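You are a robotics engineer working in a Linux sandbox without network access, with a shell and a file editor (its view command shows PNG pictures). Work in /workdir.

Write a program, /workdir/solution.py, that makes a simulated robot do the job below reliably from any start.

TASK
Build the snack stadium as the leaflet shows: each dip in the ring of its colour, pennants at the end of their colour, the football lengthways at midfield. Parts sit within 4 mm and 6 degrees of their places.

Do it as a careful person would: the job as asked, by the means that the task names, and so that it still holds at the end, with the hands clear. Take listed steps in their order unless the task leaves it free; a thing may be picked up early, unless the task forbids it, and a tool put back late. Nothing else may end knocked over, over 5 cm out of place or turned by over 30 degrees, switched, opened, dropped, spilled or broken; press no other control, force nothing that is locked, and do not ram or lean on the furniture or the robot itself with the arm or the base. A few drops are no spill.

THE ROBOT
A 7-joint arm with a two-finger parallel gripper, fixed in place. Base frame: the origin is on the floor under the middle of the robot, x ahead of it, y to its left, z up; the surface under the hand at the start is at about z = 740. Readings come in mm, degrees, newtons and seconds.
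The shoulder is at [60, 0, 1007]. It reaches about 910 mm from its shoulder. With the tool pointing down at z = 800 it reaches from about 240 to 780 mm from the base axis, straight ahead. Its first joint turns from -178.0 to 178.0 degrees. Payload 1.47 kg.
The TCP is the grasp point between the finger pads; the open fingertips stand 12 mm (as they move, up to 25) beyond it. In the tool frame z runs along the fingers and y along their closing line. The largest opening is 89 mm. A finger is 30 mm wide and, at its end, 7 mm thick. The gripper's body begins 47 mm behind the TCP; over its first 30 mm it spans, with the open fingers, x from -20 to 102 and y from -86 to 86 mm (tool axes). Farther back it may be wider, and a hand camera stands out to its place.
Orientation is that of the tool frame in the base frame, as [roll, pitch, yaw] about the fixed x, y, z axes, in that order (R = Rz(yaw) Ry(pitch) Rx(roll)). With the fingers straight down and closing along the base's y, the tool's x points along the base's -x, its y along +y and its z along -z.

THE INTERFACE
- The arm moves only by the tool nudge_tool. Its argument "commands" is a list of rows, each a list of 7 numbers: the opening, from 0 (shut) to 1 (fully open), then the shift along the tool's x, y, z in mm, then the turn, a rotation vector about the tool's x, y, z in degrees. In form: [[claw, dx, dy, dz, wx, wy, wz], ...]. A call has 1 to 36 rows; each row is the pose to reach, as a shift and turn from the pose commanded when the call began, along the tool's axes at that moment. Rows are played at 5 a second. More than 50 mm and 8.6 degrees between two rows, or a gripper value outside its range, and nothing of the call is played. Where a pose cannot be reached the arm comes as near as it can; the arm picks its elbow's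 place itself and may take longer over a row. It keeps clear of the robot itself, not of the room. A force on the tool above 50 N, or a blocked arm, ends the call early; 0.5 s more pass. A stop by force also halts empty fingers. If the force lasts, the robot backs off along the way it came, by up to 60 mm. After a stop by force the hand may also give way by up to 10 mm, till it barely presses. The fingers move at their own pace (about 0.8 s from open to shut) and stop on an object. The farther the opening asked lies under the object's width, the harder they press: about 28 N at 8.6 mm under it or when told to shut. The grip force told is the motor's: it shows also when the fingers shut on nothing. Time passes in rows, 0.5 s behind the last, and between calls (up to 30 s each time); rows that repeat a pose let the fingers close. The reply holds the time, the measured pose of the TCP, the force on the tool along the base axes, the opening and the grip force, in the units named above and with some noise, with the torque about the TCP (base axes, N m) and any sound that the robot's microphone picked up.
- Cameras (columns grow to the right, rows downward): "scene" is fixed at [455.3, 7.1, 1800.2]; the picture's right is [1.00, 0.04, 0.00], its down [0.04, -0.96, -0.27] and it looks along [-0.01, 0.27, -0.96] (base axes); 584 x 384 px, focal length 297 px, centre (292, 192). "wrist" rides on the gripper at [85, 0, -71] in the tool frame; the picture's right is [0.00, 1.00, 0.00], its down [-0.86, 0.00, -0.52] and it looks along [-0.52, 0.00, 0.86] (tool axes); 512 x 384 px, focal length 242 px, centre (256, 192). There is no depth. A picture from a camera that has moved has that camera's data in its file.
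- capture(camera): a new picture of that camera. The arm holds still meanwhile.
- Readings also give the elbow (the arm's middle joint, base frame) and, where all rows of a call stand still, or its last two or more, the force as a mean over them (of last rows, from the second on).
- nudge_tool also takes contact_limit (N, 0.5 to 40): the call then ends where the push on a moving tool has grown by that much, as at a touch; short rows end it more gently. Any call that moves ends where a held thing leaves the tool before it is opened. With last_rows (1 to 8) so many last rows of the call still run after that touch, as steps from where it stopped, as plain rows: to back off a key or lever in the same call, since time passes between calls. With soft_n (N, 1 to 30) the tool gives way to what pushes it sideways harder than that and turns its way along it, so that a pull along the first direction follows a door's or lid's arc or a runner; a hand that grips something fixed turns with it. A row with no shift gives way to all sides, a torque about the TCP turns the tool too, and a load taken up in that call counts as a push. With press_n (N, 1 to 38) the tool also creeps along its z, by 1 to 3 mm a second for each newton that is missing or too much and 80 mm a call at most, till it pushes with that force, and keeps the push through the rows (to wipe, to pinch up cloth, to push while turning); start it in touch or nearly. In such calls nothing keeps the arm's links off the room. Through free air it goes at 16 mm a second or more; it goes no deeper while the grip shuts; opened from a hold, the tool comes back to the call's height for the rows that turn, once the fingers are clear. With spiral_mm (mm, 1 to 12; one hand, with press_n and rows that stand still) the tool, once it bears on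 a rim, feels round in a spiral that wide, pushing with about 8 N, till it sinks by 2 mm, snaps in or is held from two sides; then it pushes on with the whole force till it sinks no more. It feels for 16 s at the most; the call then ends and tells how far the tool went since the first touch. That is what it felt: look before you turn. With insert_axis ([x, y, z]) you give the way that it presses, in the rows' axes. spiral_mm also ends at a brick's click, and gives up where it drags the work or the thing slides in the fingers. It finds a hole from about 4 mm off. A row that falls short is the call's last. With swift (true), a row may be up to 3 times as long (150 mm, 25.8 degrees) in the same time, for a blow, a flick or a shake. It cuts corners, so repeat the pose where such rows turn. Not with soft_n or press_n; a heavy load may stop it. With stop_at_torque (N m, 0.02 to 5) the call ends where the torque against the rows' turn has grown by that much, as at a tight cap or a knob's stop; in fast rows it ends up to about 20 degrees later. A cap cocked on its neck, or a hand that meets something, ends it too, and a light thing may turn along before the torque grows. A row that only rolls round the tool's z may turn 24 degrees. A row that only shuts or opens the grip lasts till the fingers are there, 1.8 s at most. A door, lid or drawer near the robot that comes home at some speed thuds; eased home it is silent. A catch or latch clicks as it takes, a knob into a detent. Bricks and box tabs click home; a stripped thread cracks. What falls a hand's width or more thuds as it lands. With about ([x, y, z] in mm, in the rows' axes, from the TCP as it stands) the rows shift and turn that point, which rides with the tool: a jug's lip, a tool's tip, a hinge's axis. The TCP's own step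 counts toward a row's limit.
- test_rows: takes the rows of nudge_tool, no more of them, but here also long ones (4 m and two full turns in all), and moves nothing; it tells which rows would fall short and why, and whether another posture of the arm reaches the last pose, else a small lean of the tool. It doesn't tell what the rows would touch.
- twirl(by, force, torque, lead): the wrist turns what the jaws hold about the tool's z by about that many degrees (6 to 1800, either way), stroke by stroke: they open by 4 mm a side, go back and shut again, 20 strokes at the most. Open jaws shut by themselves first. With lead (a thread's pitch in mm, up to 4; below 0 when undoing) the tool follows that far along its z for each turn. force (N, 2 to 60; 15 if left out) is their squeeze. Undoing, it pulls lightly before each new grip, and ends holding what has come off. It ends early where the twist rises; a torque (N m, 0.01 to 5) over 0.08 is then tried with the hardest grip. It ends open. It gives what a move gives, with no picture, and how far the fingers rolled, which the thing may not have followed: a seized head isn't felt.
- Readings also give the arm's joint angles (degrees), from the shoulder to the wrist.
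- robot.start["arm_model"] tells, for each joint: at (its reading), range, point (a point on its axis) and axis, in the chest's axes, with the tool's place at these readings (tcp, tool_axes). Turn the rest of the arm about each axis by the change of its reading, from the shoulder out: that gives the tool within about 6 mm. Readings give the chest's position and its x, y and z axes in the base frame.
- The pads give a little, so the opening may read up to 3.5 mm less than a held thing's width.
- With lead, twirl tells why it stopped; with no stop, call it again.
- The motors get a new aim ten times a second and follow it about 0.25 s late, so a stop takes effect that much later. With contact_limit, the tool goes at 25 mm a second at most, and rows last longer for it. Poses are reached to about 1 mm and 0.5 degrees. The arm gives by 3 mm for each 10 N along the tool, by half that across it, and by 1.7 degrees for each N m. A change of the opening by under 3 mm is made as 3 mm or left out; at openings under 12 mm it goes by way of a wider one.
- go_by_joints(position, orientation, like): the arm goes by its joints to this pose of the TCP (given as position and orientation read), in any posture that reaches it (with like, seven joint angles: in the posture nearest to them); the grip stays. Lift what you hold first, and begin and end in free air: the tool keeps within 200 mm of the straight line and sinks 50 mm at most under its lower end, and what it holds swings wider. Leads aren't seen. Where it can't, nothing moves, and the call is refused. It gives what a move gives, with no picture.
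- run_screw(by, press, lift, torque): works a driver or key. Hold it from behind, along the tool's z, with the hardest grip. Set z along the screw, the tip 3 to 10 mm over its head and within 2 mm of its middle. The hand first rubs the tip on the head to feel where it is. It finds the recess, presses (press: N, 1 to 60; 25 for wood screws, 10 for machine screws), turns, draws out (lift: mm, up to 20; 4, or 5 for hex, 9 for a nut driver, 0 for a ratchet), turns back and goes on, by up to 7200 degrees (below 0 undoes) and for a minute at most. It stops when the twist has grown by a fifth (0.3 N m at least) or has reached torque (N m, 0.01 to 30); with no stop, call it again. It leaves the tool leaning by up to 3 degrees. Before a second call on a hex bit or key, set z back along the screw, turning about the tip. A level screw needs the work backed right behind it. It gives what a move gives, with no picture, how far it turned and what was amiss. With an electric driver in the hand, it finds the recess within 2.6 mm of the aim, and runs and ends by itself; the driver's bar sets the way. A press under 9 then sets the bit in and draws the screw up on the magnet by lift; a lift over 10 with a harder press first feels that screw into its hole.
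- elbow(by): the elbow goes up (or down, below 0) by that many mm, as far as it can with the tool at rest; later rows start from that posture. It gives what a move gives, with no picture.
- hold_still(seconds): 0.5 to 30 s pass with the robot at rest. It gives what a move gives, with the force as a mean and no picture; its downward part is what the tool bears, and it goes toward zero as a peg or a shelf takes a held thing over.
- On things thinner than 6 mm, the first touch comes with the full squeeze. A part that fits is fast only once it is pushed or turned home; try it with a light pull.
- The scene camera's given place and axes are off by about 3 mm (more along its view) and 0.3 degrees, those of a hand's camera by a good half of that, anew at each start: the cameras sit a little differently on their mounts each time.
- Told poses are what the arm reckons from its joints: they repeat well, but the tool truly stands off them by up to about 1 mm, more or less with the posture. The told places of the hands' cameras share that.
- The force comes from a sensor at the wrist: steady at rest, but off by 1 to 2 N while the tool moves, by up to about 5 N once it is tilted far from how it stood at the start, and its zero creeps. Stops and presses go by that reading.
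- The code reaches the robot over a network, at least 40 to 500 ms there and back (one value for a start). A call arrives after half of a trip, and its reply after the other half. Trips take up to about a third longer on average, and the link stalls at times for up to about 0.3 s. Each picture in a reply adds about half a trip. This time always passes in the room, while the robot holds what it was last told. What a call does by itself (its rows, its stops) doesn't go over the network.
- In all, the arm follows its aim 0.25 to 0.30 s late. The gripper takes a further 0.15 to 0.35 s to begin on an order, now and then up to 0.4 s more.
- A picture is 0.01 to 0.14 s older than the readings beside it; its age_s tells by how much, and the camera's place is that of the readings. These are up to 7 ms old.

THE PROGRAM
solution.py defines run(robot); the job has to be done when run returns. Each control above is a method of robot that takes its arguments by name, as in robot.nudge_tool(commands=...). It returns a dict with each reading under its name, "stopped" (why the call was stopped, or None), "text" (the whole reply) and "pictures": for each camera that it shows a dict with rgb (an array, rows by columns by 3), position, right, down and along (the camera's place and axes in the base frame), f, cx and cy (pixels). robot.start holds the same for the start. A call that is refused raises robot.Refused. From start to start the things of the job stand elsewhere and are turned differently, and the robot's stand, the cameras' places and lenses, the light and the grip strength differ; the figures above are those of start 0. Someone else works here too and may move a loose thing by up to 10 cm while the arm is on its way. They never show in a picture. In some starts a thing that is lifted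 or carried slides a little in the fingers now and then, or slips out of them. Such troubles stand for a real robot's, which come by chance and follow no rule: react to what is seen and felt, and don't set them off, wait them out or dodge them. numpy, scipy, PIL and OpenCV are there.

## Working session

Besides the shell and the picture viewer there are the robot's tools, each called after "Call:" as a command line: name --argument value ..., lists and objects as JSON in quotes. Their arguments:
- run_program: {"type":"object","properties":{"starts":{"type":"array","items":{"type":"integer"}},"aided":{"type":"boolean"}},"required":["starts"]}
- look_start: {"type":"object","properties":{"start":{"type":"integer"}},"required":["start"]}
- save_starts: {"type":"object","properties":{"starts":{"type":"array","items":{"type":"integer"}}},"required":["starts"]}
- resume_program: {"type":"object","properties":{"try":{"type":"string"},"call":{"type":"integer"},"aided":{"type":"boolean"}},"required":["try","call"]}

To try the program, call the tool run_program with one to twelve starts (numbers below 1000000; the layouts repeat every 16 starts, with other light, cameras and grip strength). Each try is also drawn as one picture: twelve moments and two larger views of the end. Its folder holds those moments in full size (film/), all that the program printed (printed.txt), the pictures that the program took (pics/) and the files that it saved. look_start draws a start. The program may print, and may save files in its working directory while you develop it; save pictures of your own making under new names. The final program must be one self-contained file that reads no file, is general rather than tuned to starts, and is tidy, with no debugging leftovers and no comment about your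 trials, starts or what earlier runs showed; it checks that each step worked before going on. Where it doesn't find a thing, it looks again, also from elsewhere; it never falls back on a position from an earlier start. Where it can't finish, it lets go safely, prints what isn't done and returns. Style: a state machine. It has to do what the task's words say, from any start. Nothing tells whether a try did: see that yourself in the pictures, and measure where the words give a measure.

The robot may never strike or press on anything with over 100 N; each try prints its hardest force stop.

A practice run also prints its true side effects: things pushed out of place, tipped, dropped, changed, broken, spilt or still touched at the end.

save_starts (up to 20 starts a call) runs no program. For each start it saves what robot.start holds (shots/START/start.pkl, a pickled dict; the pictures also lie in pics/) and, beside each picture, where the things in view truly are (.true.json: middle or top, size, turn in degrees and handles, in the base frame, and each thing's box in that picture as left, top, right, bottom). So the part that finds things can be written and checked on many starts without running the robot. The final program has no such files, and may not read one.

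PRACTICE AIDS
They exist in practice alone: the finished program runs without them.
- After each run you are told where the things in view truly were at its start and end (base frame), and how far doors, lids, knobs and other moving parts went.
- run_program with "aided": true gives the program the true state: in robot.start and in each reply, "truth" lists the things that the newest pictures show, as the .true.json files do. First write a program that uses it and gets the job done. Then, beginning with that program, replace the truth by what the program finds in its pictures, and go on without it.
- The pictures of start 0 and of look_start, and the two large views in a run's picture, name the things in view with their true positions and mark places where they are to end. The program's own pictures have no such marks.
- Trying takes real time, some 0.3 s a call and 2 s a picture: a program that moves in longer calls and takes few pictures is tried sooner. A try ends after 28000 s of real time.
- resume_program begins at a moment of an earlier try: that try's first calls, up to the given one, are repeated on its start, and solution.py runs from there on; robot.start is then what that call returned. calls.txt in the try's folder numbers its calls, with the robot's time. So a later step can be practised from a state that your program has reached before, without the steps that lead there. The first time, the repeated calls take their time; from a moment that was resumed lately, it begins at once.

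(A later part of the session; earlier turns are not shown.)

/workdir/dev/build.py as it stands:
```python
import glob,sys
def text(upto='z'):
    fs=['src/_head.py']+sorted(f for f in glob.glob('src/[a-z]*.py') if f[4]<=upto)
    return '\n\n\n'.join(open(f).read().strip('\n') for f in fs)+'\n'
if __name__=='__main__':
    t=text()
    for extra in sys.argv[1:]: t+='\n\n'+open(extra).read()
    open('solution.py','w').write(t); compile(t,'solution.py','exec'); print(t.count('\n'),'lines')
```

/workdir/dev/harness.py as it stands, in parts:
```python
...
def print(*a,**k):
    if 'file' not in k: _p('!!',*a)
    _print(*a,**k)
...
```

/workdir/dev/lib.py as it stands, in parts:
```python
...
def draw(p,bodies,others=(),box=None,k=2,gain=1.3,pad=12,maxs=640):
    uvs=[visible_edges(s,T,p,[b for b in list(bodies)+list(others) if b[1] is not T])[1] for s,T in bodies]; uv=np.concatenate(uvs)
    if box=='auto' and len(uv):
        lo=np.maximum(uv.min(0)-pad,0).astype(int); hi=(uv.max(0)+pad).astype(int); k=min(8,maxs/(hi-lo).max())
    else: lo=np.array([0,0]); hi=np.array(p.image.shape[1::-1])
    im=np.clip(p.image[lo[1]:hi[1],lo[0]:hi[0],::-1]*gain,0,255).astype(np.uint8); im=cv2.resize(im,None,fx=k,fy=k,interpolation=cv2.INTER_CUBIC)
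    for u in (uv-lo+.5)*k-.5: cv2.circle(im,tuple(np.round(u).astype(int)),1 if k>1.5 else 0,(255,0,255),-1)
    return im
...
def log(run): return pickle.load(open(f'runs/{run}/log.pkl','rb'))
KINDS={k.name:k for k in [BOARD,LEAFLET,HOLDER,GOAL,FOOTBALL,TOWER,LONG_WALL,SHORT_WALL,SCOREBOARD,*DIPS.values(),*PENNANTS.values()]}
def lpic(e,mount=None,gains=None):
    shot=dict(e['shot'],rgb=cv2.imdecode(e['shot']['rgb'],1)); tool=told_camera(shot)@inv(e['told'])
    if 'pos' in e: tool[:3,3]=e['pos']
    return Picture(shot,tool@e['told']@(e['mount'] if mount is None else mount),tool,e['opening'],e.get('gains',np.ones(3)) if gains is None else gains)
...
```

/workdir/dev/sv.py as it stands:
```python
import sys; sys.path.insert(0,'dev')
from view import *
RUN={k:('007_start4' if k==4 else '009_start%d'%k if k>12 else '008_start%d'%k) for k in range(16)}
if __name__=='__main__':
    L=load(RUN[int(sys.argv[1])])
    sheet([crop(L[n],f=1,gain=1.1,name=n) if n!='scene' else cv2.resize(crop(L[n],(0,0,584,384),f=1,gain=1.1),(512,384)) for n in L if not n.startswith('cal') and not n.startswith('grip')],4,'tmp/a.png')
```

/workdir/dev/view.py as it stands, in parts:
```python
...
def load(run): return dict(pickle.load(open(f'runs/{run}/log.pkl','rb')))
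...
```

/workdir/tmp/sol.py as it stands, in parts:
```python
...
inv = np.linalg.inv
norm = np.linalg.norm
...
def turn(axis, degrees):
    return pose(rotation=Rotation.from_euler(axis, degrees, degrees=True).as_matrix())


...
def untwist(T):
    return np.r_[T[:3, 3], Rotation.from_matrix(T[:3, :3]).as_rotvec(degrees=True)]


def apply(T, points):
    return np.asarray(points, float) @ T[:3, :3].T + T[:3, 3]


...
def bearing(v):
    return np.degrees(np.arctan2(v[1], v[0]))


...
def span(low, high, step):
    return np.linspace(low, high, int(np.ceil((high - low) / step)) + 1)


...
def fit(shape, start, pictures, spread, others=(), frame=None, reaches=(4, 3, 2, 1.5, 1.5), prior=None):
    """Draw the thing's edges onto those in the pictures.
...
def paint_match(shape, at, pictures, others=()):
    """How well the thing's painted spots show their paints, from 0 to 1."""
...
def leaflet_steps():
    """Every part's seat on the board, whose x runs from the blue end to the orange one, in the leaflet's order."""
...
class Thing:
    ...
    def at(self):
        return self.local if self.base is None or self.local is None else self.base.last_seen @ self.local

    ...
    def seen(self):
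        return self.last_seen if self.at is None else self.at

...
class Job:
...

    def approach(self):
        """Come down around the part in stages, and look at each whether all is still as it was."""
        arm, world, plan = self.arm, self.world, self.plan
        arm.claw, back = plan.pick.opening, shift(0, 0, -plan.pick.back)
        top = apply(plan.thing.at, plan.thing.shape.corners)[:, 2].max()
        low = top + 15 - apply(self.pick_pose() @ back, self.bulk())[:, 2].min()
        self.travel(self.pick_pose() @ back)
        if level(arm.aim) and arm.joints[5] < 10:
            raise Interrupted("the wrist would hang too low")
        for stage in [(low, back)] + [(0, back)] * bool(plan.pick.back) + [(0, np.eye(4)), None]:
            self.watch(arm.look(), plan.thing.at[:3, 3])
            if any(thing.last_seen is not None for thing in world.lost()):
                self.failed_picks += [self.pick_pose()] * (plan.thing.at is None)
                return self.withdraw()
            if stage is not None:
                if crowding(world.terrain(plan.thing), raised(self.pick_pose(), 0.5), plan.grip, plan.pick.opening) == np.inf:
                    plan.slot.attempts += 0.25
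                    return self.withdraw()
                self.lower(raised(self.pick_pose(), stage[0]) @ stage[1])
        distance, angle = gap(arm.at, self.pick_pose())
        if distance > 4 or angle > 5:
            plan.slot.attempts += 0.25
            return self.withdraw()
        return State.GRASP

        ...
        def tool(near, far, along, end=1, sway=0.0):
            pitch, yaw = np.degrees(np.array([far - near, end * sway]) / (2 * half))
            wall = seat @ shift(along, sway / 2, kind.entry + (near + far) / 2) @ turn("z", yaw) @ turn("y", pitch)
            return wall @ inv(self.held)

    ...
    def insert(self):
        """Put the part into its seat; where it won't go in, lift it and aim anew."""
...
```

View /workdir/tmp/o.png

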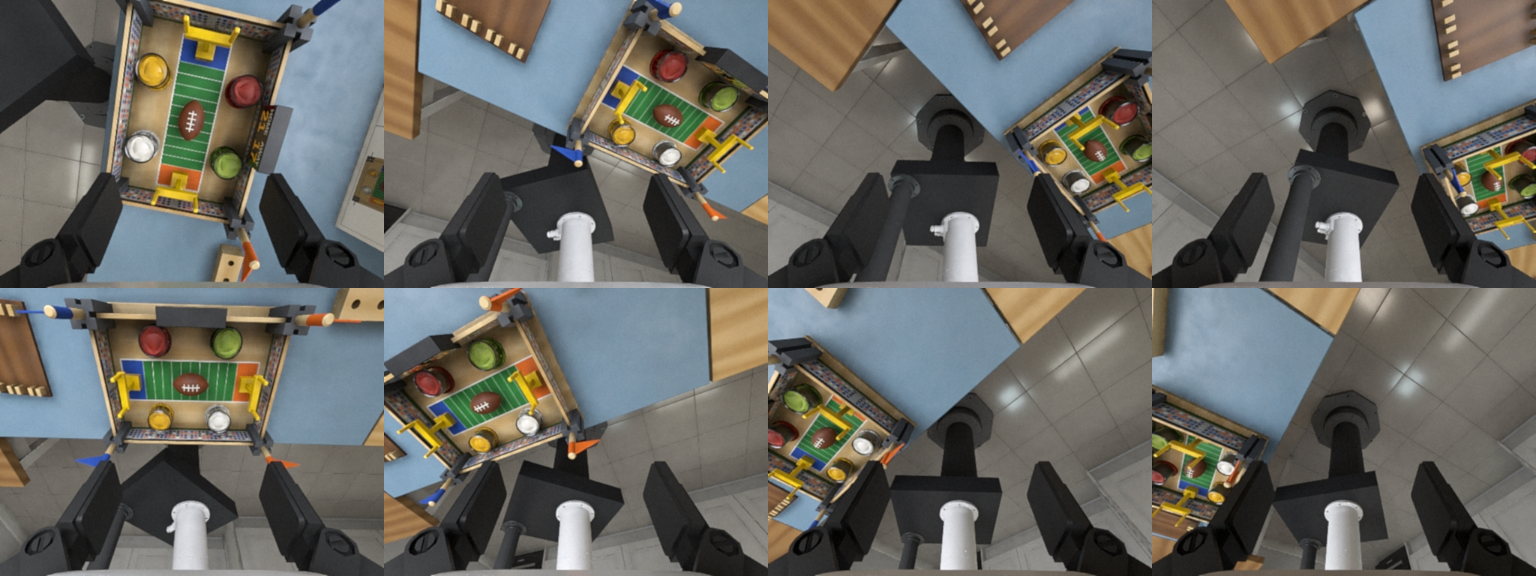

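```bash
cd /workdir; grep -n -A200 "orange pennant at" runs/049_start51/debug.txt | cut -c1-210 | head -60; tail -42 runs/049_start51/debug.txt | grep -i penn | cut -c1-200; python - <<'E'
import pickle,glob,numpy as np
for r in sorted(glob.glob('runs/04[4-9]_*')):
    try: L=pickle.load(open(r+'/log.pkl','rb'))
    except Exception: continue
    fl=[q for e in L for q in (e['truth'] or []) if 'field' in q.get('name','')]
    if not fl: continue
    field=fl[-1]; seen={}
    for e in L:
        for q in e['truth'] or []:
            if 'pennant' in q['name'] and 'holder' not in q['name'] and q['centre'][2]>840 and q['centre'][2]<852:
                c=np.array(q['centre'])-field['centre']; a=np.radians(field['yaw'])
                x,y=c[0]*np.cos(a)+c[1]*np.sin(a),-c[0]*np.sin(a)+c[1]*np.cos(a)
                if abs(abs(x)-170)<20 and abs(abs(y)-110)<22: seen[(np.sign(x),np.sign(y))]=(q['name'][:2],e['n'],round(x),round(y),q['centre'][2],(q['yaw']-field['yaw']+90)%180-90)
    if seen: print(r[5:],list(seen.values()))
E
```

```text
677:1007.9    the orange pennant at (150, -110) on the board cost 2.2 grip 0.0 pick 1.9 place 0.3 open 26/32 at [ 0.  0. 79.] w 12  back 0 0 pick [ 22. 633. 824.  28.   0.  -0.] place [ 35. 380. 880. -80.   0. 
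678-1007.9 APPROACH call 496
679-1014.9    pic 134 call 498
680-1014.9      fit orange pennant s0.93 p0.90 n192 [-1.24 -0.22  0.13 -0.01 -0.01  0.82]
681-1017.9    pic 135 call 501
682-1017.9      fit orange pennant s0.94 p0.91 n189 [ 0.12 -0.14 -0.03  0.    0.01  0.15]
683-1022.2    pic 136 call 504
684-1022.2      fit orange pennant s0.90 p0.73 n184 [-0.06  0.1   0.27  0.03  0.   -0.01]
685-1022.2 GRASP call 504
686-1024.2    c505 4  z824.2 F[-0.5, 0.3, -0.1] M[-0.03, -0.09, 0.0] w12.0 g22 
687-1026.2    c506 5 co5 z853.7 F[-0.2, 0.3, -0.1] M[-0.04, -0.03, 0.0] w12.0 g22 
688-1026.2 CARRY call 506
689-1032.2 ALIGN call 507
690-1032.2    pic 137 call 508
691-1032.2      held s0.77 n160 [ 0.09 -0.22 -0.16  0.02  0.01  0.05] 
692-1032.2      fit board s0.99 p0.89 n169 [ 0.72 -0.93 -0.08 -0.02 -0.04 -0.04]
693-1032.2      fit tower s0.93 p0.82 n312 [-0.36  0.38  0.03 -0.09 -0.02 -0.51]
694-1035.5    pic 138 call 511
695-1035.5      held s0.76 n160 [ 0.11 -0.21 -0.19  0.03 -0.01  0.03] 
696-1035.5      fit board s0.97 p0.75 n156 [-0.8  -0.1   0.11  0.02  0.01  0.03]
697-1035.5      fit tower s0.90 p0.86 n294 [-0.02 -0.51 -0.02  0.01  0.03 -0.24]
698-1035.5 INSERT call 511
699-1037.6    c512 6  [ 0.26  0.31 31.18  0.    0.09 -0.01] F[-0.21  0.21 -0.1 ] M[-0.01 -0.03  0.01] w12.0 g22 
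700-1040.2    c513 10 pr5.9so1.3 [ 0.19 -0.08  5.88  0.    0.09 -0.01] F[-0.21  0.21  0.1 ] M[-0.01 -0.02  0.  ] w11.6 g22 
701-1042.6    c514 9 pr7.9so1.3 [ 0.4   0.68  0.38  0.   -0.01 -0.01] F[-0.78  0.23  6.8 ] M[ 0.02 -0.05  0.  ] w11.6 g22 
702-1044.8    c515 8 pr2.9so1.3 [ 0.47  0.19  0.38  0.   -0.01 -0.01] F[-0.35  1.07  3.1 ] M[ 0.1  -0.07  0.01] w11.6 g22 
703-1044.8 RELEASE call 515 [ 29 -10   6 144   1  47  78]
704-1046.9    c516 4  z878.4 F[-0.1, 0.2, 0.2] M[-0.01, -0.02, 0.0] w32.8 g0 
705-1049.7    c517 11  z943.7 F[-0.3, 0.5, -0.1] M[-0.05, -0.05, -0.01] w32.8 g0 
706-1049.7 VERIFY call 517
707-1049.7    pic 139 call 518
708-1049.7      fit board s0.97 p0.69 n196 [ 0.55  0.04  0.11 -0.    0.01  0.06]
709-1049.7      fit orange pennant s0.60 p0.52 n185 [-1.09  0.39  0.15  0.04 -0.06  0.23]
710-1049.7      fit orange pennant s0.61 p0.52 n187 [-0.02  0.36  1.3   0.03 -0.02  0.31]
711-1049.7    placed orange pennant [-1.11  0.23  0.15  0.04 -0.06  0.23] OK
712-1049.7 CHOOSE call 518 [ 29 -16   6 138   2  58  78]
713-1049.7    the blue pennant at (-150, 110) on the board cost 1.4 grip 0.0 pick 1.1 place 0.3 open 32/32 at [ 0.  0. 79.] w 12  back 0 0 pick [ 18. 654. 824.  31.   0.  -0.] place [ 67. 635. 881.  69.  -0.  -
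714-1049.7 APPROACH call 519
715-1055.9    pic 140 call 521
716-1055.9      fit blue pennant s0.95 p0.52 n196 [-1.27 -0.48  0.07 -0.   -0.01  0.3 ]
717-1058.9    pic 141 call 524
718-1058.9      fit blue pennant s0.93 p0.49 n191 [-0.1   0.22  0.03  0.    0.01  0.02]
719-1063.2    pic 142 call 527
720-1063.2      fit blue pennant s0.91 p0.48 n187 [ 0.31 -0.01  0.21  0.02  0.    0.02]
721-1063.2 GRASP call 527
722-1065.4    c528 4  z824.1 F[-0.3, 0.2, 0.2] M[-0.01, -0.06, 0.0] w12.0 g22 
723-1067.3    c529 5 co5 z854.2 F[-0.4, 0.1, -0.1] M[0.01, -0.07, -0.01] w12.0 g22 
724-1067.3 CARRY call 529
725-1076.7 ALIGN call 531
726-1076.7    pic 143 call 532
727-1076.7      held s0.81 n160 [ 0.24  0.11 -0.28 -0.05  0.05 -0.1 ] 
728-1076.7      fit board s0.98 p0.66 n170 [-0.42  0.76  0.12  0.02  0.02 -0.07]
729-1076.7      fit tower s0.73 p0.91 n310 [ 0.27 -0.82  0.08  0.15  0.05  0.66]
730-1079.8    pic 144 call 535
731-1079.8      held s0.79 n156 [ 0.2   0.1  -0.19 -0.05  0.01  0.06] 
732-1079.8      fit board s0.92 p0.69 n164 [ 0.25  0.12 -0.03 -0.03 -0.03  0.09]
733-1079.8      fit tower s0.77 p0.80 n290 [ 0.24 -0.06 -0.01  0.06 -0.01  0.02]
734-1079.8 INSERT call 535
735-1081.9    c536 6  [ 0.06 -0.04 31.58  0.18  0.02  0.01] F[ 0.21 -0.07  0.2 ] M[0.   0.03 0.01] w12.0 g22 
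736-1084.5    c537 10 pr6.2so1.2 [ 0.13  0.51 -0.02  0.08  0.12  0.01] F[ 0.07 -0.5   0.3 ] M[ 0.01 -0.   -0.  ] w12.0 g22 
1153.9      fit blue pennant s0.84 p0.79 n342 [0.45 0.08 1.05 0.06 0.   0.13]
1153.9      fit orange pennant s0.88 p0.79 n291 [1.3  0.35 0.51 0.05 0.08 0.12]
1153.9      fit orange pennant s0.64 p0.59 n293 [ 1.51 -0.54  0.55 -0.04  0.11  0.93]
1153.9      fit blue pennant s0.83 p0.81 n315 [1.4  0.34 0.64 0.05 0.07 0.36]
1153.9    final blue pennant [1.1 0.1]
1153.9    final orange pennant [1.3 0.8]
1153.9    final orange pennant [0.9 1.2]
1153.9    final blue pennant [1.1 0.3]
045_start25 [('bl', 729, -171, -111, 847.0, -1.0)]
045_start29 [('bl', 669, -173, -107, 847.0, -3.0)]
047_start31 [('bl', 464, -172, -110, 847.0, 0.0), ('or', 498, 172, -110, 847.0, 0.0)]
047_start35 [('bl', 551, -172, -110, 847.0, 0.0)]
048_start36 [('bl', 548, -172, -110, 847.0, 0.0)]
048_start40 [('bl', 596, -172, -114, 847.0, 7.0)]
048_start41 [('bl', 500, -172, -111, 847.0, 1.0)]
049_start51 [('bl', 551, -173, -110, 847.0, -1.0), ('or', 551, 173, -115, 847.0, -10.0), ('bl', 551, -172, 110, 847.0, 0.0)]
049_start52 [('bl', 570, -173, -110, 847.0, 0.0)]
049_start53 [('bl', 536, -173, -110, 847.0, 0.0)]
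```

```bash
cd /workdir; python dev/final_check2.py 049_start51 2>&1 | tail -3;  python dev/final_check2.py 048_start40 2>&1 | tail -3; grep -i "penn" runs/048_start40/debug.txt | cut -c1-190 | tail -50
```

```text
049_start51 fo [1.6 0.8 0.7] 0.9 
    to [-0.0 -0.0  0.0] 0.5 to [-0.1  0.5 -0.4] 0.4 to [ 0.5 -0.3 -0.0] 0.2 to [-0.4 -0.0 -0.1] 1.6 
    bl [ 0.5 -0.6  2.5] 0.2 or [-1.2  0.6  2.0] 0.8 or [-0.6  0.3  2.2] 2.0 bl [-0.1  0.4  2.2] 0.6
048_start40 fo [1.2 0.6 0.6] 0.4 
    to [-0.4 -0.1  0.3] 0.3 to [-0.3 -0.2  0.3] 0.3 to [ 0.6 -0.2 -0.0] 0.9 to [-0.0 -0.2  0.2] 0.4 
    bl [-0.7  0.3  1.6] 0.6 or [-1.3 -0.7  3.1] 0.6 or [ 1.2 -0.7  0.2] 1.0 bl [ 0.1 -0.5  1.9] 0.4
  49.2    lost ['pennant holder', 'long wall', 'long wall', 'short wall', 'short wall', 'goal post', 'goal post', 'scoreboard', 'blue pennant', 'orange pennant', 'orange pennant', 'blue penn
1020.0    the blue pennant at (-150, -110) on the board cost 1.4 grip 0.0 pick 1.2 place 0.2 open 32/32 at [ 0.  0. 79.] w 12  back 0 0 pick [ 20. 643. 824.  49.   0.  -0.] place [ 76. 369. 
1026.4      fit blue pennant s0.97 p0.45 n198 [-0.23  0.32  0.07  0.01 -0.01  0.54]
1029.8      fit blue pennant s0.96 p0.50 n188 [-0.07 -0.08  0.04 -0.   -0.    0.05]
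1034.5      fit blue pennant s0.90 p0.49 n183 [ 0.13 -0.3   0.27  0.01  0.   -0.09]
1067.9      fit blue pennant s0.61 p0.50 n182 [-0.14 -0.2   0.1  -0.04 -0.02  0.13]
1067.9      fit blue pennant s0.61 p0.50 n182 [ 0.34 -0.81  1.28 -0.02 -0.    0.26]
1067.9    placed blue pennant [-0.57 -0.14  0.1  -0.04 -0.02  0.13] OK
1067.9    the orange pennant at (150, -110) on the board cost 2.9 grip 0.0 pick 2.6 place 0.3 open 32/32 at [ 0.  0. 79.] w 12  back 0 0 pick [ 18. 675. 824.  53.   0.  -0.] place [ 27. 350.
1075.2      fit orange pennant s0.95 p0.88 n189 [-0.43  0.32  0.08  0.01 -0.01 -0.8 ]
1078.5      fit orange pennant s0.95 p0.87 n187 [-0.    0.15  0.07  0.02 -0.    0.09]
1083.2      fit orange pennant s0.89 p0.70 n179 [ 0.26 -0.41  0.25 -0.02  0.   -0.14]
1113.3      fit orange pennant s0.78 p0.86 n193 [-0.66  0.27  0.15  0.13 -0.06  0.07]
1113.3    placed orange pennant [-1.18  0.09  0.15  0.13 -0.06  0.07] OK
1113.3    the blue pennant at (-150, 110) on the board cost 2.7 grip 1.2 pick 1.2 place 0.3 open 32/32 at [-4.1  -0.   78.28] w 12  back 0 0 pick [ 15. 707. 823.  54.   0. -20.] place [ 65. 
1120.5      fit blue pennant s0.88 p0.38 n195 [-0.07  0.41 -0.01  0.   -0.    0.17]
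1123.8      fit blue pennant s0.90 p0.36 n187 [-0.18  0.01  0.03 -0.   -0.   -0.21]
1128.7      fit blue pennant s0.93 p0.34 n185 [-0.16 -0.16  0.28  0.01 -0.01  0.07]
1166.5      fit blue pennant s0.86 p0.70 n182 [ 0.13 -0.17  0.04  0.04 -0.01  0.18]
1166.5    placed blue pennant [-0.7  -0.31  0.04  0.04 -0.01  0.18] OK
1166.5    the orange pennant at (150, 110) on the board cost 2.9 grip 2.4 pick 0.2 place 0.3 open 32/32 at [-6.88 -0.   76.83] w 12  back 0 0 pick [ 13. 740. 822.  56.   0. -35.] place [ 36.
1173.7      fit orange pennant s0.84 p0.62 n192 [ 1.66  0.35  0.01 -0.   -0.01  1.09]
1177.0      fit orange pennant s0.78 p0.65 n188 [-1.73 -0.16  0.11  0.01 -0.    0.47]
1182.0      fit orange pennant s0.83 p0.74 n184 [ 0.18  0.11  0.01 -0.02 -0.01 -0.79]
1212.1      fit orange pennant s0.84 p0.71 n184 [ 0.04 -0.74  0.06  0.08 -0.06 -0.83]
1212.1    placed orange pennant [-0.44 -1.01  0.06  0.08 -0.06 -0.83] OK
1245.2      fit blue pennant s0.79 p0.78 n343 [ 1.9  -0.4   0.6  -0.03  0.1  -0.15]
1245.2      fit orange pennant s0.80 p0.81 n327 [ 0.95  1.09  0.78 -0.09  0.02  0.33]
1245.2      fit orange pennant s0.79 p0.85 n258 [ 2.15 -0.59  0.34 -0.07  0.13 -0.72]
1245.2      fit blue pennant s0.79 p0.78 n277 [ 2.63  1.27  0.22 -0.   -0.04  6.63]
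1245.2    final blue pennant [1.6 0.1]
1245.2    final orange pennant [1.  0.5]
1245.2    final orange pennant [1.3 0.7]
1282.2    the blue pennant at (-150, -110) on the board cost 0.5 grip 0.0 pick 0.3 place 0.2 open 32/32 at [ 0.  0. 79.] w 12  back 0 0 pick [ 76. 368. 882.  69.  -0.  -0.] place [ 76. 369. 
1388.1      fit blue pennant s0.80 p0.74 n196 [ 0.03  0.3  -0.    0.07  0.01 -0.16]
1388.1    placed blue pennant [ 0.26 -0.01 -0.    0.07  0.01 -0.16] OK
1409.8      fit blue pennant s0.85 p0.79 n353 [-0.03 -0.04 -0.26 -0.03 -0.02  0.09]
1409.8      fit orange pennant s0.84 p0.78 n289 [-0.24  0.07  0.32  0.04  0.05  0.21]
1409.8      fit orange pennant s0.80 p0.83 n249 [ 0.17 -0.05 -0.09 -0.05  0.05 -0.06]
1409.8      fit blue pennant s0.78 p0.79 n308 [ 0.53  1.2   0.47 -0.04  0.02 -0.02]
1409.8    final blue pennant [1.5 0.1]
1409.8    final orange pennant [1.2 0.3]
1409.8    final orange pennant [1.4 0.7]
1409.8    final blue pennant [1.5 0.2]
```

```bash
cd /workdir; cat dev/lib.py; cat tmp/p1.py
```

```text
import sys,pickle,time; sys.path.insert(0,'dev'); sys.path.insert(0,'tmp')
import build
open('tmp/sol.py','w').write(build.text())
from sol import *
from sv import RUN,load,sheet,crop
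np.set_printoptions(precision=2,suppress=True,linewidth=170)
def pic(c,mount=np.eye(4),name=''):
    return Picture(c) if c['rgb'].shape[1]!=512 else Picture(c,mount,c['at'],c['opening'])
def draw(p,bodies,others=(),box=None,k=2,gain=1.3,pad=12,maxs=640):
    uvs=[visible_edges(s,T,p,[b for b in list(bodies)+list(others) if b[1] is not T])[1] for s,T in bodies]; uv=np.concatenate(uvs)
    if box=='auto' and len(uv):
        lo=np.maximum(uv.min(0)-pad,0).astype(int); hi=(uv.max(0)+pad).astype(int); k=min(8,maxs/(hi-lo).max())
    else: lo=np.array([0,0]); hi=np.array(p.image.shape[1::-1])
    im=np.clip(p.image[lo[1]:hi[1],lo[0]:hi[0],::-1]*gain,0,255).astype(np.uint8); im=cv2.resize(im,None,fx=k,fy=k,interpolation=cv2.INTER_CUBIC)
    for u in (uv-lo+.5)*k-.5: cv2.circle(im,tuple(np.round(u).astype(int)),1 if k>1.5 else 0,(255,0,255),-1)
    return im
def dims(make,par,free,views,reaches=(3,2,1.5,1.5,1.2),refit=None):
    """views: list of [pictures, T, others]; refit: spread for the pose of each view"""
    par=dict(par)
    for reach in reaches:
        s=make(**par); S=[make(**dict(par,**{k:par[k]+1e-3})) for k in free]; H=np.eye(len(free))*.05; g=np.zeros(len(free)); res=[]
        for v in views:
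            if len(v)==3: v.append(v[1])
            if refit is not None: v[1]=fit(s,v[1],v[0],refit,v[2],reaches=(reach,),prior=v[3]).at
            T=v[1]; JJ=[];RR=[];WW=[]
            for p in v[0]:
                pts,uv,n=visible_edges(s,T,p,v[2])
                if not len(pts): continue
                e=apply(inv(T),p.eye); P0=apply(T,s.outline(e)[0]); idx=norm(P0[None]-pts[:,None],axis=2).argmin(1)
                o,st=nearest_edges(p,uv,n,reach); cols=[]
                for q in S:
                    P1=apply(T,q.outline(e)[0]); j=idx if len(P1)==len(P0) else None
                    if j is None: raise Exception('count')
                    cols.append(((p.project(P1[j])-uv)*n).sum(1)*1e3)
                if refit is not None:
                    for i in range(6): cols.append(((p.project(apply(T@twist(np.eye(6)[i]*1e-3)@inv(T),pts))-uv)*n).sum(1)*1e3)
                JJ.append(np.array(cols).T); RR.append(o); WW.append(np.clip((st-2)/12,0,1)/(1+(o/(.4*reach))**2)**2); res+=list(o[st>8])
            if not JJ: continue
            J,r,w=map(np.concatenate,(JJ,RR,WW)); h=J.T@(J*w[:,None]); b=J.T@(w*r); m=len(free)
            if refit is not None:
                K=inv(h[m:,m:]+np.diag(1/np.square(refit))); H+=h[:m,:m]-h[:m,m:]@K@h[m:,:m]; g+=b[:m]
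            else: H+=h; g+=b
        d=np.linalg.solve(H,g)*1.3
        for k,x in zip(free,d): par[k]+=x
    print('med %.2f n %d'%(np.median(np.abs(res)),len(res)),' '.join('%s=%.2f(%.2f)'%(k,par[k],x) for k,x in zip(free,np.sqrt(np.diag(inv(H)))*.5)))
    return par
def log(run): return pickle.load(open(f'runs/{run}/log.pkl','rb'))
KINDS={k.name:k for k in [BOARD,LEAFLET,HOLDER,GOAL,FOOTBALL,TOWER,LONG_WALL,SHORT_WALL,SCOREBOARD,*DIPS.values(),*PENNANTS.values()]}
def lpic(e,mount=None,gains=None):
    shot=dict(e['shot'],rgb=cv2.imdecode(e['shot']['rgb'],1)); tool=told_camera(shot)@inv(e['told'])
    if 'pos' in e: tool[:3,3]=e['pos']
    return Picture(shot,tool@e['told']@(e['mount'] if mount is None else mount),tool,e['opening'],e.get('gains',np.ones(3)) if gains is None else gains)
def lbodies(e): return [(KINDS[n].shape,T) for n,T,_ in e['things'] if T is not None]
class _FakeRobot:
    Refused=Exception
    def __init__(s): s.start=pickle.load(open('shots/0/start.pkl','rb'))
def snaps(run): return pickle.load(open(f'runs/{run}/snaps.pkl','rb'))
def job(run,n):
    d=snaps(run)[n]; j=Job(_FakeRobot()); W=j.world
    j.arm.aim,j.arm.claw,j.arm.mount,j.arm.told_mount,j.arm.shoulder=d['aim'],d['claw'],d['mount'],d['told'],d['shoulder']; j.arm.at=j.arm.aim; W.ground,W.middle=d['ground'],d['middle']
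    for t,(b,l,s,k) in zip(W.things,d['things']): t.base,t.local,t.last_seen,t.slot=None if b is None else W.things[b],l,s,None if k is None else j.slots[k]
    if d['plan']: a,b,g,p,q,m,r=(*d['plan'],False,None)[:7]; j.plan=Plan(0,W.things[a],j.slots[b],Grip(*g,m),Stance(**p),Stance(**q),r)
    W.footprints=d.get('footprints') or feet(run)
    W.rack=[(RACK_BAY,T) for T in d.get('rack',[])]; j.held,j.source=d['held'],d['source']; return j
def feet(run):
    S=snaps(run); d=next(S[n] for n in sorted(S) if S[n]['state']=='choose'); W=World(leaflet_steps(),d['middle'])
    if run[-6:]=='start8' and run[:3]!='026': return feet('026_start8')
    if run[-7:]=='start10' and run[:3]!='026': return feet('026_start10')
    return [apply(s,t.shape.corners[t.shape.corners[:,2]<3] if t.kind not in WALLS else [(0,0,0)]) for t,(b,l,s,k) in zip(W.things,d['things']) if s is not None]
import sys; sys.path.insert(0,'dev')
from lib import *
run=sys.argv[1]; L=log(run); ims=[]
for i in map(int,sys.argv[2:]):
    e=L[i]; p=lpic(e); n,T,_=e['things'][e['cur']]; B=lbodies(e); s=KINDS[n].shape
    oth=[b for b in B if b[1] is not T]
    f=fit(s,T,[p],(1,1,.3,.5,.5,1),oth,shift(*(T@s.middle)[:3,3])); print(i,n,f.support,f.count,untwist(inv(T)@f.at))
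    f=fit(s,T,[p],(2,2,2,3,3,2),oth,shift(*(T@s.middle)[:3,3]),reaches=(8,6,4,3,2,1.5)); print('  free',f.support,f.count,untwist(inv(T)@f.at))
    ims.append(draw(p,[(s,T)],oth,k=1.5,gain=1.5))
cv2.imwrite('tmp/o.png',np.hstack(ims))
```

```bash
cd /workdir; cat > tmp/y1.py <<'E'
import sys; sys.path.insert(0,'dev')
from lib import *
run=sys.argv[1]; L=log(run); ims=[]
first=int(sys.argv[2]); cur=L[first]['cur']
for i in map(int,sys.argv[2:]):
    i%=len(L); e=L[i]; p=lpic(e); n,T,_=L[min(i+1,len(L)-1)]['things'][cur]; s=KINDS[n].shape
    if e['held'] is not None and e['cur']==cur: T=p.tool@e['held']
    elif e['state']=='approach': n,T,_=e['things'][cur]
    im=draw(p,[(s,T)],box='auto',maxs=380,pad=10); im=np.pad(im,((0,400-im.shape[0]),(0,400-im.shape[1]),(0,0))); cv2.putText(im,'%d %s'%(i,e['state']),(4,392),0,.6,(255,255,255),1); ims.append(im)
while len(ims)%4: ims.append(0*ims[0])
cv2.imwrite('tmp/o.png',np.vstack([np.hstack(ims[i:i+4]) for i in range(0,len(ims),4)]))
E
python tmp/y1.py 049_start51 136 137 138 139 -4 -3 -2 -1
```

```text
(no output)
```

View /workdir/tmp/o.png

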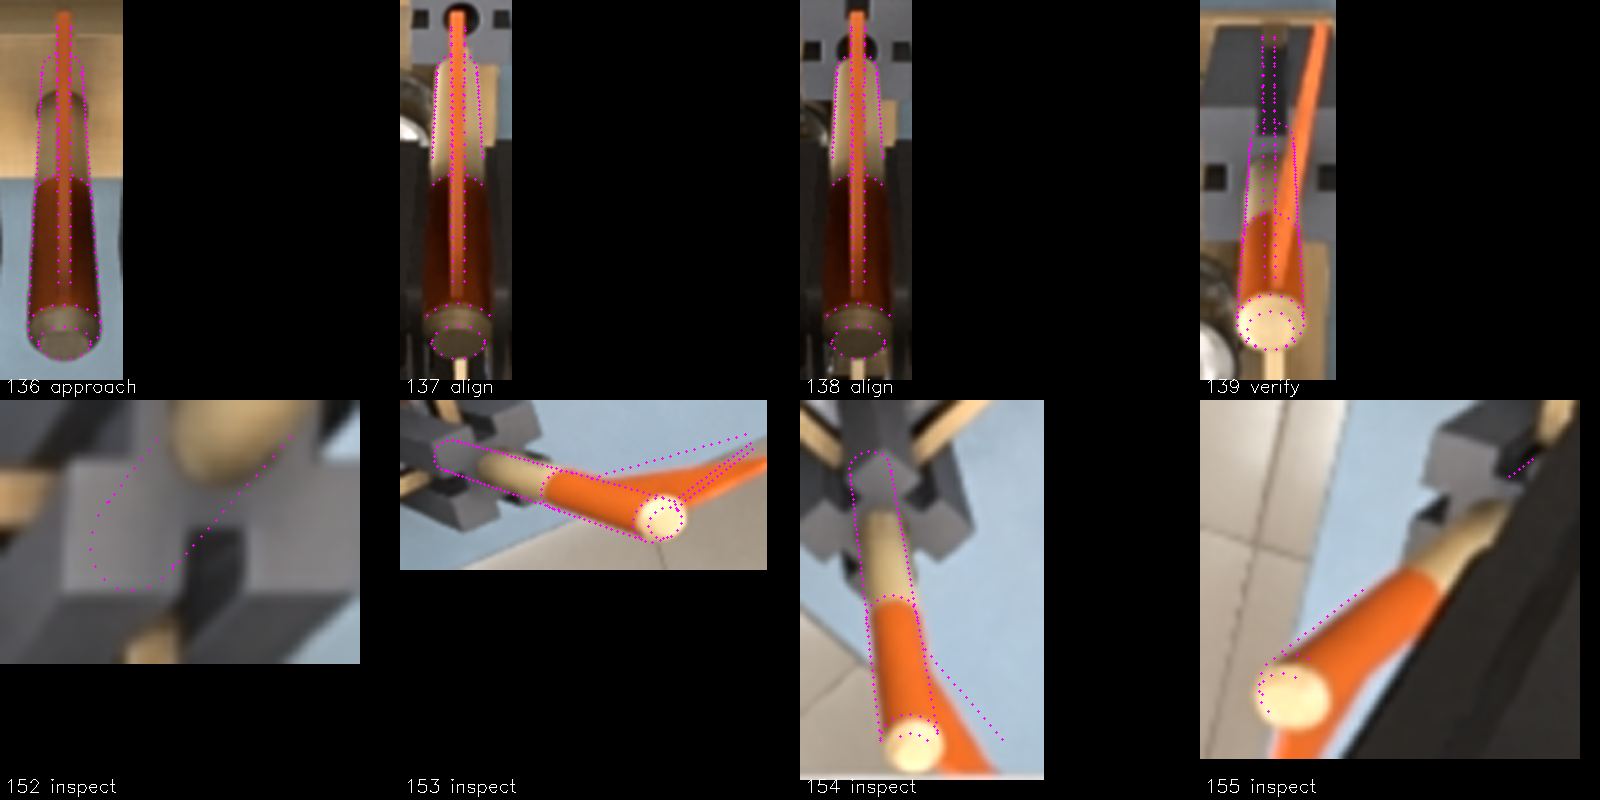

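```bash
cd /workdir; cat > tmp/y2.py <<'E'
import sys,glob; sys.path.insert(0,'dev')
from lib import *
def scan(s,at,P,others,far=30):
    ys=span(-far,far,1.5); sc=np.array([paint_match(s,at@turn('z',y),P,others) for y in ys]); return ys[sc.argmax()],sc.max()
for r in sorted(glob.glob('runs/04[5789]_*')):
    run=r[5:]
    try: L=log(run)
    except Exception: continue
    out=[]
    for i,e in enumerate(L):
        if e['state']=='verify' and 'pennant' in e['things'][e['cur']][0]:
            n,T,_=e['things'][e['cur']]; s=KINDS[n].shape; B=e['things'][0][1]; p=lpic(e)
            seat=min((B@q.seat for q in leaflet_steps() if q.step==8),key=lambda S:norm((S-T)[:3,3]))
            oth=[(KINDS[m].shape,U) for k,(m,U,_) in enumerate(e['things']) if U is not None and k!=e['cur']]
            f=fit(s,seat,[p],(2,2,.5,.3,.3,3),oth,reaches=(5,3,2,1.5,1.5))
            y,sc=scan(s,f.at,[p],oth); g=fit(s,f.at@turn('z',y),[p],(2,2,.5,.3,.3,3),oth,reaches=(2.5,1.5,1.5))
            ex=max((fit(s,f.at@turn('z',y),[p],(2,2,.5,.3,.3,3),oth,reaches=(3,2,1.5)) for y in range(-20,21,4)),key=lambda h:h.support+paint_match(s,h.at,[p],oth))
            yaw=lambda h:untwist(inv(seat)@h.at)[5]
            tr=[(q['yaw']-bearing(seat[:3,0])+90)%180-90 for d in L[i:i+14] for q in d['truth'] or [] if 'pennant' in q['name'] and 'holder' not in q['name'] and norm(q['centre']-apply(seat,(21,0,45)))<12]
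            out.append('%5.1f>%5.1f(%4.1f)%s s%.2f>%.2f p%.2f%s'%(yaw(f),yaw(g),yaw(ex),'*' if abs(yaw(ex))>4 else ' ',f.support,g.support,sc,' T%.0f'%tr[0] if tr else '   '))
    if out: print(run,' | '.join(out),flush=True)
E
time python tmp/y2.py
```

```text
045_start25  -1.1> -1.1(-1.1)  s0.74>0.74 p0.92    |  -0.7> -0.7(-0.8)  s0.81>0.80 p0.63 T-1 |  -0.5> -0.6(-0.5)  s0.66>0.65 p0.92    |  -0.3> -0.3(-0.3)  s0.76>0.74 p0.67   
045_start29   1.1> -1.9(-1.9)  s0.65>0.88 p0.74    |  -0.5> -0.5(-0.5)  s0.91>0.91 p0.91    |  -1.1> 13.6(13.6)* s0.61>0.83 p0.95    |  -0.0> -0.0(-0.0)  s0.91>0.89 p0.90   
045_start30   1.2> -1.6(-1.6)  s0.57>0.81 p0.59    |  -1.1> -1.1(-1.1)  s0.73>0.73 p0.89    |  -0.5> -0.5(-0.5)  s0.82>0.81 p0.72    |  -0.6> -0.6(-0.6)  s0.75>0.76 p0.84   
045_start32   0.0>  0.0( 0.0)  s0.72>0.72 p0.87    |   1.3>-10.9(-10.9)* s0.50>0.71 p0.85    |   2.4>  8.8( 8.9)* s0.48>0.75 p0.90    |  -0.2> -0.1(-0.2)  s0.69>0.71 p0.69    |  -0.0> -0.1(-0.1)  s0.78>0.78 p0.76    |  -0.1> -0.1(-0.1)  s0.59>0.61 p0.74   
045_start33   0.1>  0.2( 0.1)  s0.91>0.92 p0.69    |  -0.1> -0.2(-0.1)  s0.91>0.91 p0.49    |   1.2>  1.2( 1.2)  s0.88>0.89 p0.74    |   1.0>  1.1( 1.1)  s0.90>0.90 p0.79   
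047_start31   0.1>  0.1( 0.1)  s0.93>0.93 p0.69 T0 |  -0.4> -0.5(-0.5)  s0.95>0.96 p0.81    |  -0.3>  3.9(-0.4)  s0.93>0.62 p0.49 T0 |   0.3>  0.2( 0.2)  s0.92>0.97 p0.76   
047_start34  -0.6> -0.6(-0.6)  s0.84>0.86 p0.83    |  -0.2> -0.2(-0.2)  s0.92>0.92 p0.75    |  -1.9>-11.1(-11.1)* s0.57>0.82 p0.80    |   0.7> 15.4(15.5)* s0.54>0.89 p0.94    |  -0.9>  2.2( 2.3)  s0.60>0.89 p0.82    |  -1.2> -1.3(-1.3)  s0.90>0.91 p0.74   
047_start35   0.0>  0.0( 0.0)  s0.92>0.92 p0.80 T0 |   0.8>  0.8( 0.8)  s0.95>0.95 p0.90    |  -0.1> -0.1(-0.1)  s0.93>0.95 p0.78    |  -0.2> -0.2(-0.2)  s0.96>0.95 p0.85   
047_start37   0.4>  0.4( 0.4)  s0.91>0.91 p0.85    |   0.1>  0.1( 0.1)  s0.95>0.95 p0.87    |   1.7>-14.7(-14.7)* s0.64>0.96 p0.93    |   0.2>  0.3( 0.3)  s0.94>0.93 p0.69   
047_start38  -0.2>  0.5(-0.3)  s0.65>0.70 p0.72    |   0.3>  0.3( 0.3)  s0.71>0.72 p0.61    |  -0.1> 11.8(11.8)* s0.33>0.69 p0.76    |  -0.5> -0.6(-0.5)  s0.71>0.70 p0.57   
048_start36  -0.5> -0.5(-0.5)  s0.88>0.88 p0.85    |  -0.1> -0.1(-0.1)  s0.90>0.90 p0.90 T0 |  -0.2> -0.2(-0.2)  s0.91>0.90 p0.81    |   0.1>  0.2( 0.1)  s0.93>0.93 p0.86   
048_start39  -0.2> -0.2(-0.2)  s0.81>0.81 p0.64    |  -0.1> -0.1(-0.1)  s0.92>0.92 p0.77    |   0.4>  0.4( 0.4)  s0.94>0.95 p0.41    |   0.1>  0.1( 0.1)  s0.95>0.95 p0.79   
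048_start40   0.2>  7.0( 7.0)* s0.61>0.78 p0.87 T7 |   0.0> -0.0( 0.0)  s0.76>0.76 p0.88    |   0.2>  0.2( 0.2)  s0.87>0.86 p0.70    |  -0.6> -0.6(-0.7)  s0.84>0.84 p0.71    |  -0.1> -0.1(-0.1)  s0.81>0.80 p0.74   
048_start41   0.0>  0.0( 0.0)  s0.85>0.85 p0.79 T1 |   0.2>  0.2( 0.2)  s0.88>0.88 p0.88    |  -0.7> -0.7(-0.7)  s0.90>0.92 p0.81    |   0.6>  0.6( 0.5)  s0.86>0.87 p0.89   
048_start42   0.2>  0.2( 0.2)  s0.82>0.81 p0.68    |  -0.8> -0.8(-0.8)  s0.71>0.72 p0.90    |  -0.5> -0.4(-0.5)  s0.87>0.86 p0.81    |   0.7>  0.6( 0.6)  s0.72>0.71 p0.92   
048_start43  -0.7> -0.8(-0.7)  s0.78>0.79 p0.92    |   0.0>  0.1( 0.1)  s0.88>0.86 p0.76    |   1.6> -1.2(-1.2)  s0.68>0.88 p0.83    |  -0.0> -0.0(-0.0)  s0.80>0.80 p0.89   
048_start44  -0.0> -0.0(-0.0)  s0.91>0.93 p0.89    |   0.4>  0.4( 0.4)  s0.94>0.94 p0.82    |   0.0>  0.0( 0.0)  s0.90>0.89 p0.81    |   0.9>  1.0( 1.0)  s0.92>0.94 p0.83   
048_start45  -0.0> -0.0(-0.0)  s0.88>0.89 p0.69    |  -0.3> -0.3(-0.4)  s0.90>0.90 p0.81    |   0.2>  0.2( 0.2)  s0.88>0.88 p0.76    |   0.2>  0.2( 0.2)  s0.93>0.90 p0.84   
049_start46   0.1>  0.1( 0.1)  s0.85>0.86 p0.74    |   0.4>  0.5( 0.4)  s0.95>0.93 p0.89    |  -0.0> -0.0(-0.0)  s0.86>0.84 p0.87    |  -1.6>  1.3( 1.4)  s0.60>0.89 p0.89   
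049_start47  -0.3> -0.3(-0.3)  s0.87>0.88 p0.81    |   0.1>  0.1( 0.1)  s0.86>0.85 p0.75    |   0.3>  0.3( 0.3)  s0.90>0.90 p0.86    |  -1.2> -1.2(-1.2)  s0.88>0.88 p0.82   
049_start48   0.7>  0.8( 0.7)  s0.91>0.92 p0.70    |  -1.4> -1.4(-1.4)  s0.91>0.91 p0.81    |  -0.1> -0.1(-0.1)  s0.90>0.90 p0.84    |  -0.2> -0.2(-0.2)  s0.94>0.94 p0.74   
049_start49  -0.2> -0.2(-0.2)  s0.81>0.81 p0.80    |  -0.7> -0.8(-0.8)  s0.77>0.75 p0.78    |  -0.1> -0.1(-0.1)  s0.84>0.85 p0.76    |  -0.0>  0.0( 0.0)  s0.84>0.84 p0.76   
049_start50  -0.0> -0.0(-0.0)  s0.90>0.89 p0.81    |  -0.9> -0.9(-0.9)  s0.87>0.88 p0.81    |  -0.5> -0.5(-0.5)  s0.92>0.92 p0.84    |  -0.4> -0.4(-0.4)  s0.91>0.92 p0.78   
049_start51  -0.6> -0.6(-0.6)  s0.89>0.90 p0.79 T-1 |   0.3>-10.3(-10.4)* s0.61>0.88 p0.94 T-10 |  -0.1> -0.1(-0.2)  s0.90>0.90 p0.76 T-0 |   0.4>  0.3( 0.4)  s0.89>0.90 p0.78   
049_start52   0.3>  0.3( 0.3)  s0.92>0.93 p0.78 T0 |  -0.2> -0.2(-0.2)  s0.96>0.96 p0.82    |  -0.2> -0.2(-0.2)  s0.89>0.91 p0.86    |   0.5>  0.5( 0.6)  s0.94>0.95 p0.88   
049_start53   0.2>  0.2( 0.2)  s0.91>0.92 p0.73 T0 |  -0.2> -0.2(-0.2)  s0.88>0.89 p0.75    |   0.0>  0.0( 0.0)  s0.83>0.85 p0.90    |   0.5>  0.5( 0.5)  s0.88>0.86 p0.87   
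049_start54   0.6>  0.6( 0.6)  s0.92>0.92 p0.80    |  -0.0> -0.0(-0.0)  s0.88>0.86 p0.66    |  -0.1> -0.1(-0.1)  s0.87>0.87 p0.90    |   2.9>  5.8( 5.9)* s0.61>0.91 p0.67    |  -0.3> -0.3(-0.3)  s0.96>0.97 p0.68   
049_start55   0.1>  0.1( 0.1)  s0.84>0.83 p0.66    |   0.2>  0.2( 0.2)  s0.75>0.75 p0.57    |  -0.1>  1.1(-0.1)  s0.79>0.79 p0.39    |  -0.6> -0.6(-0.6)  s0.73>0.76 p0.80   
049_start56  -0.2> -2.9(-2.9)  s0.65>0.84 p0.87    |   0.1>  0.1( 0.1)  s0.87>0.87 p0.75    |   0.3>  0.3( 0.3)  s0.81>0.79 p0.82    |   0.4>  0.4( 0.4)  s0.81>0.81 p0.62   
049_start57  -0.1> -0.1(-0.1)  s0.88>0.88 p0.79    |  -0.1> -0.1(-0.2)  s0.94>0.93 p0.71    |  -0.2> -0.2(-0.2)  s0.85>0.86 p0.78    |  -0.2> -0.2(-0.2)  s0.91>0.91 p0.82   
real	1m12.972s
user	1m12.509s
sys	0m0.495s
```

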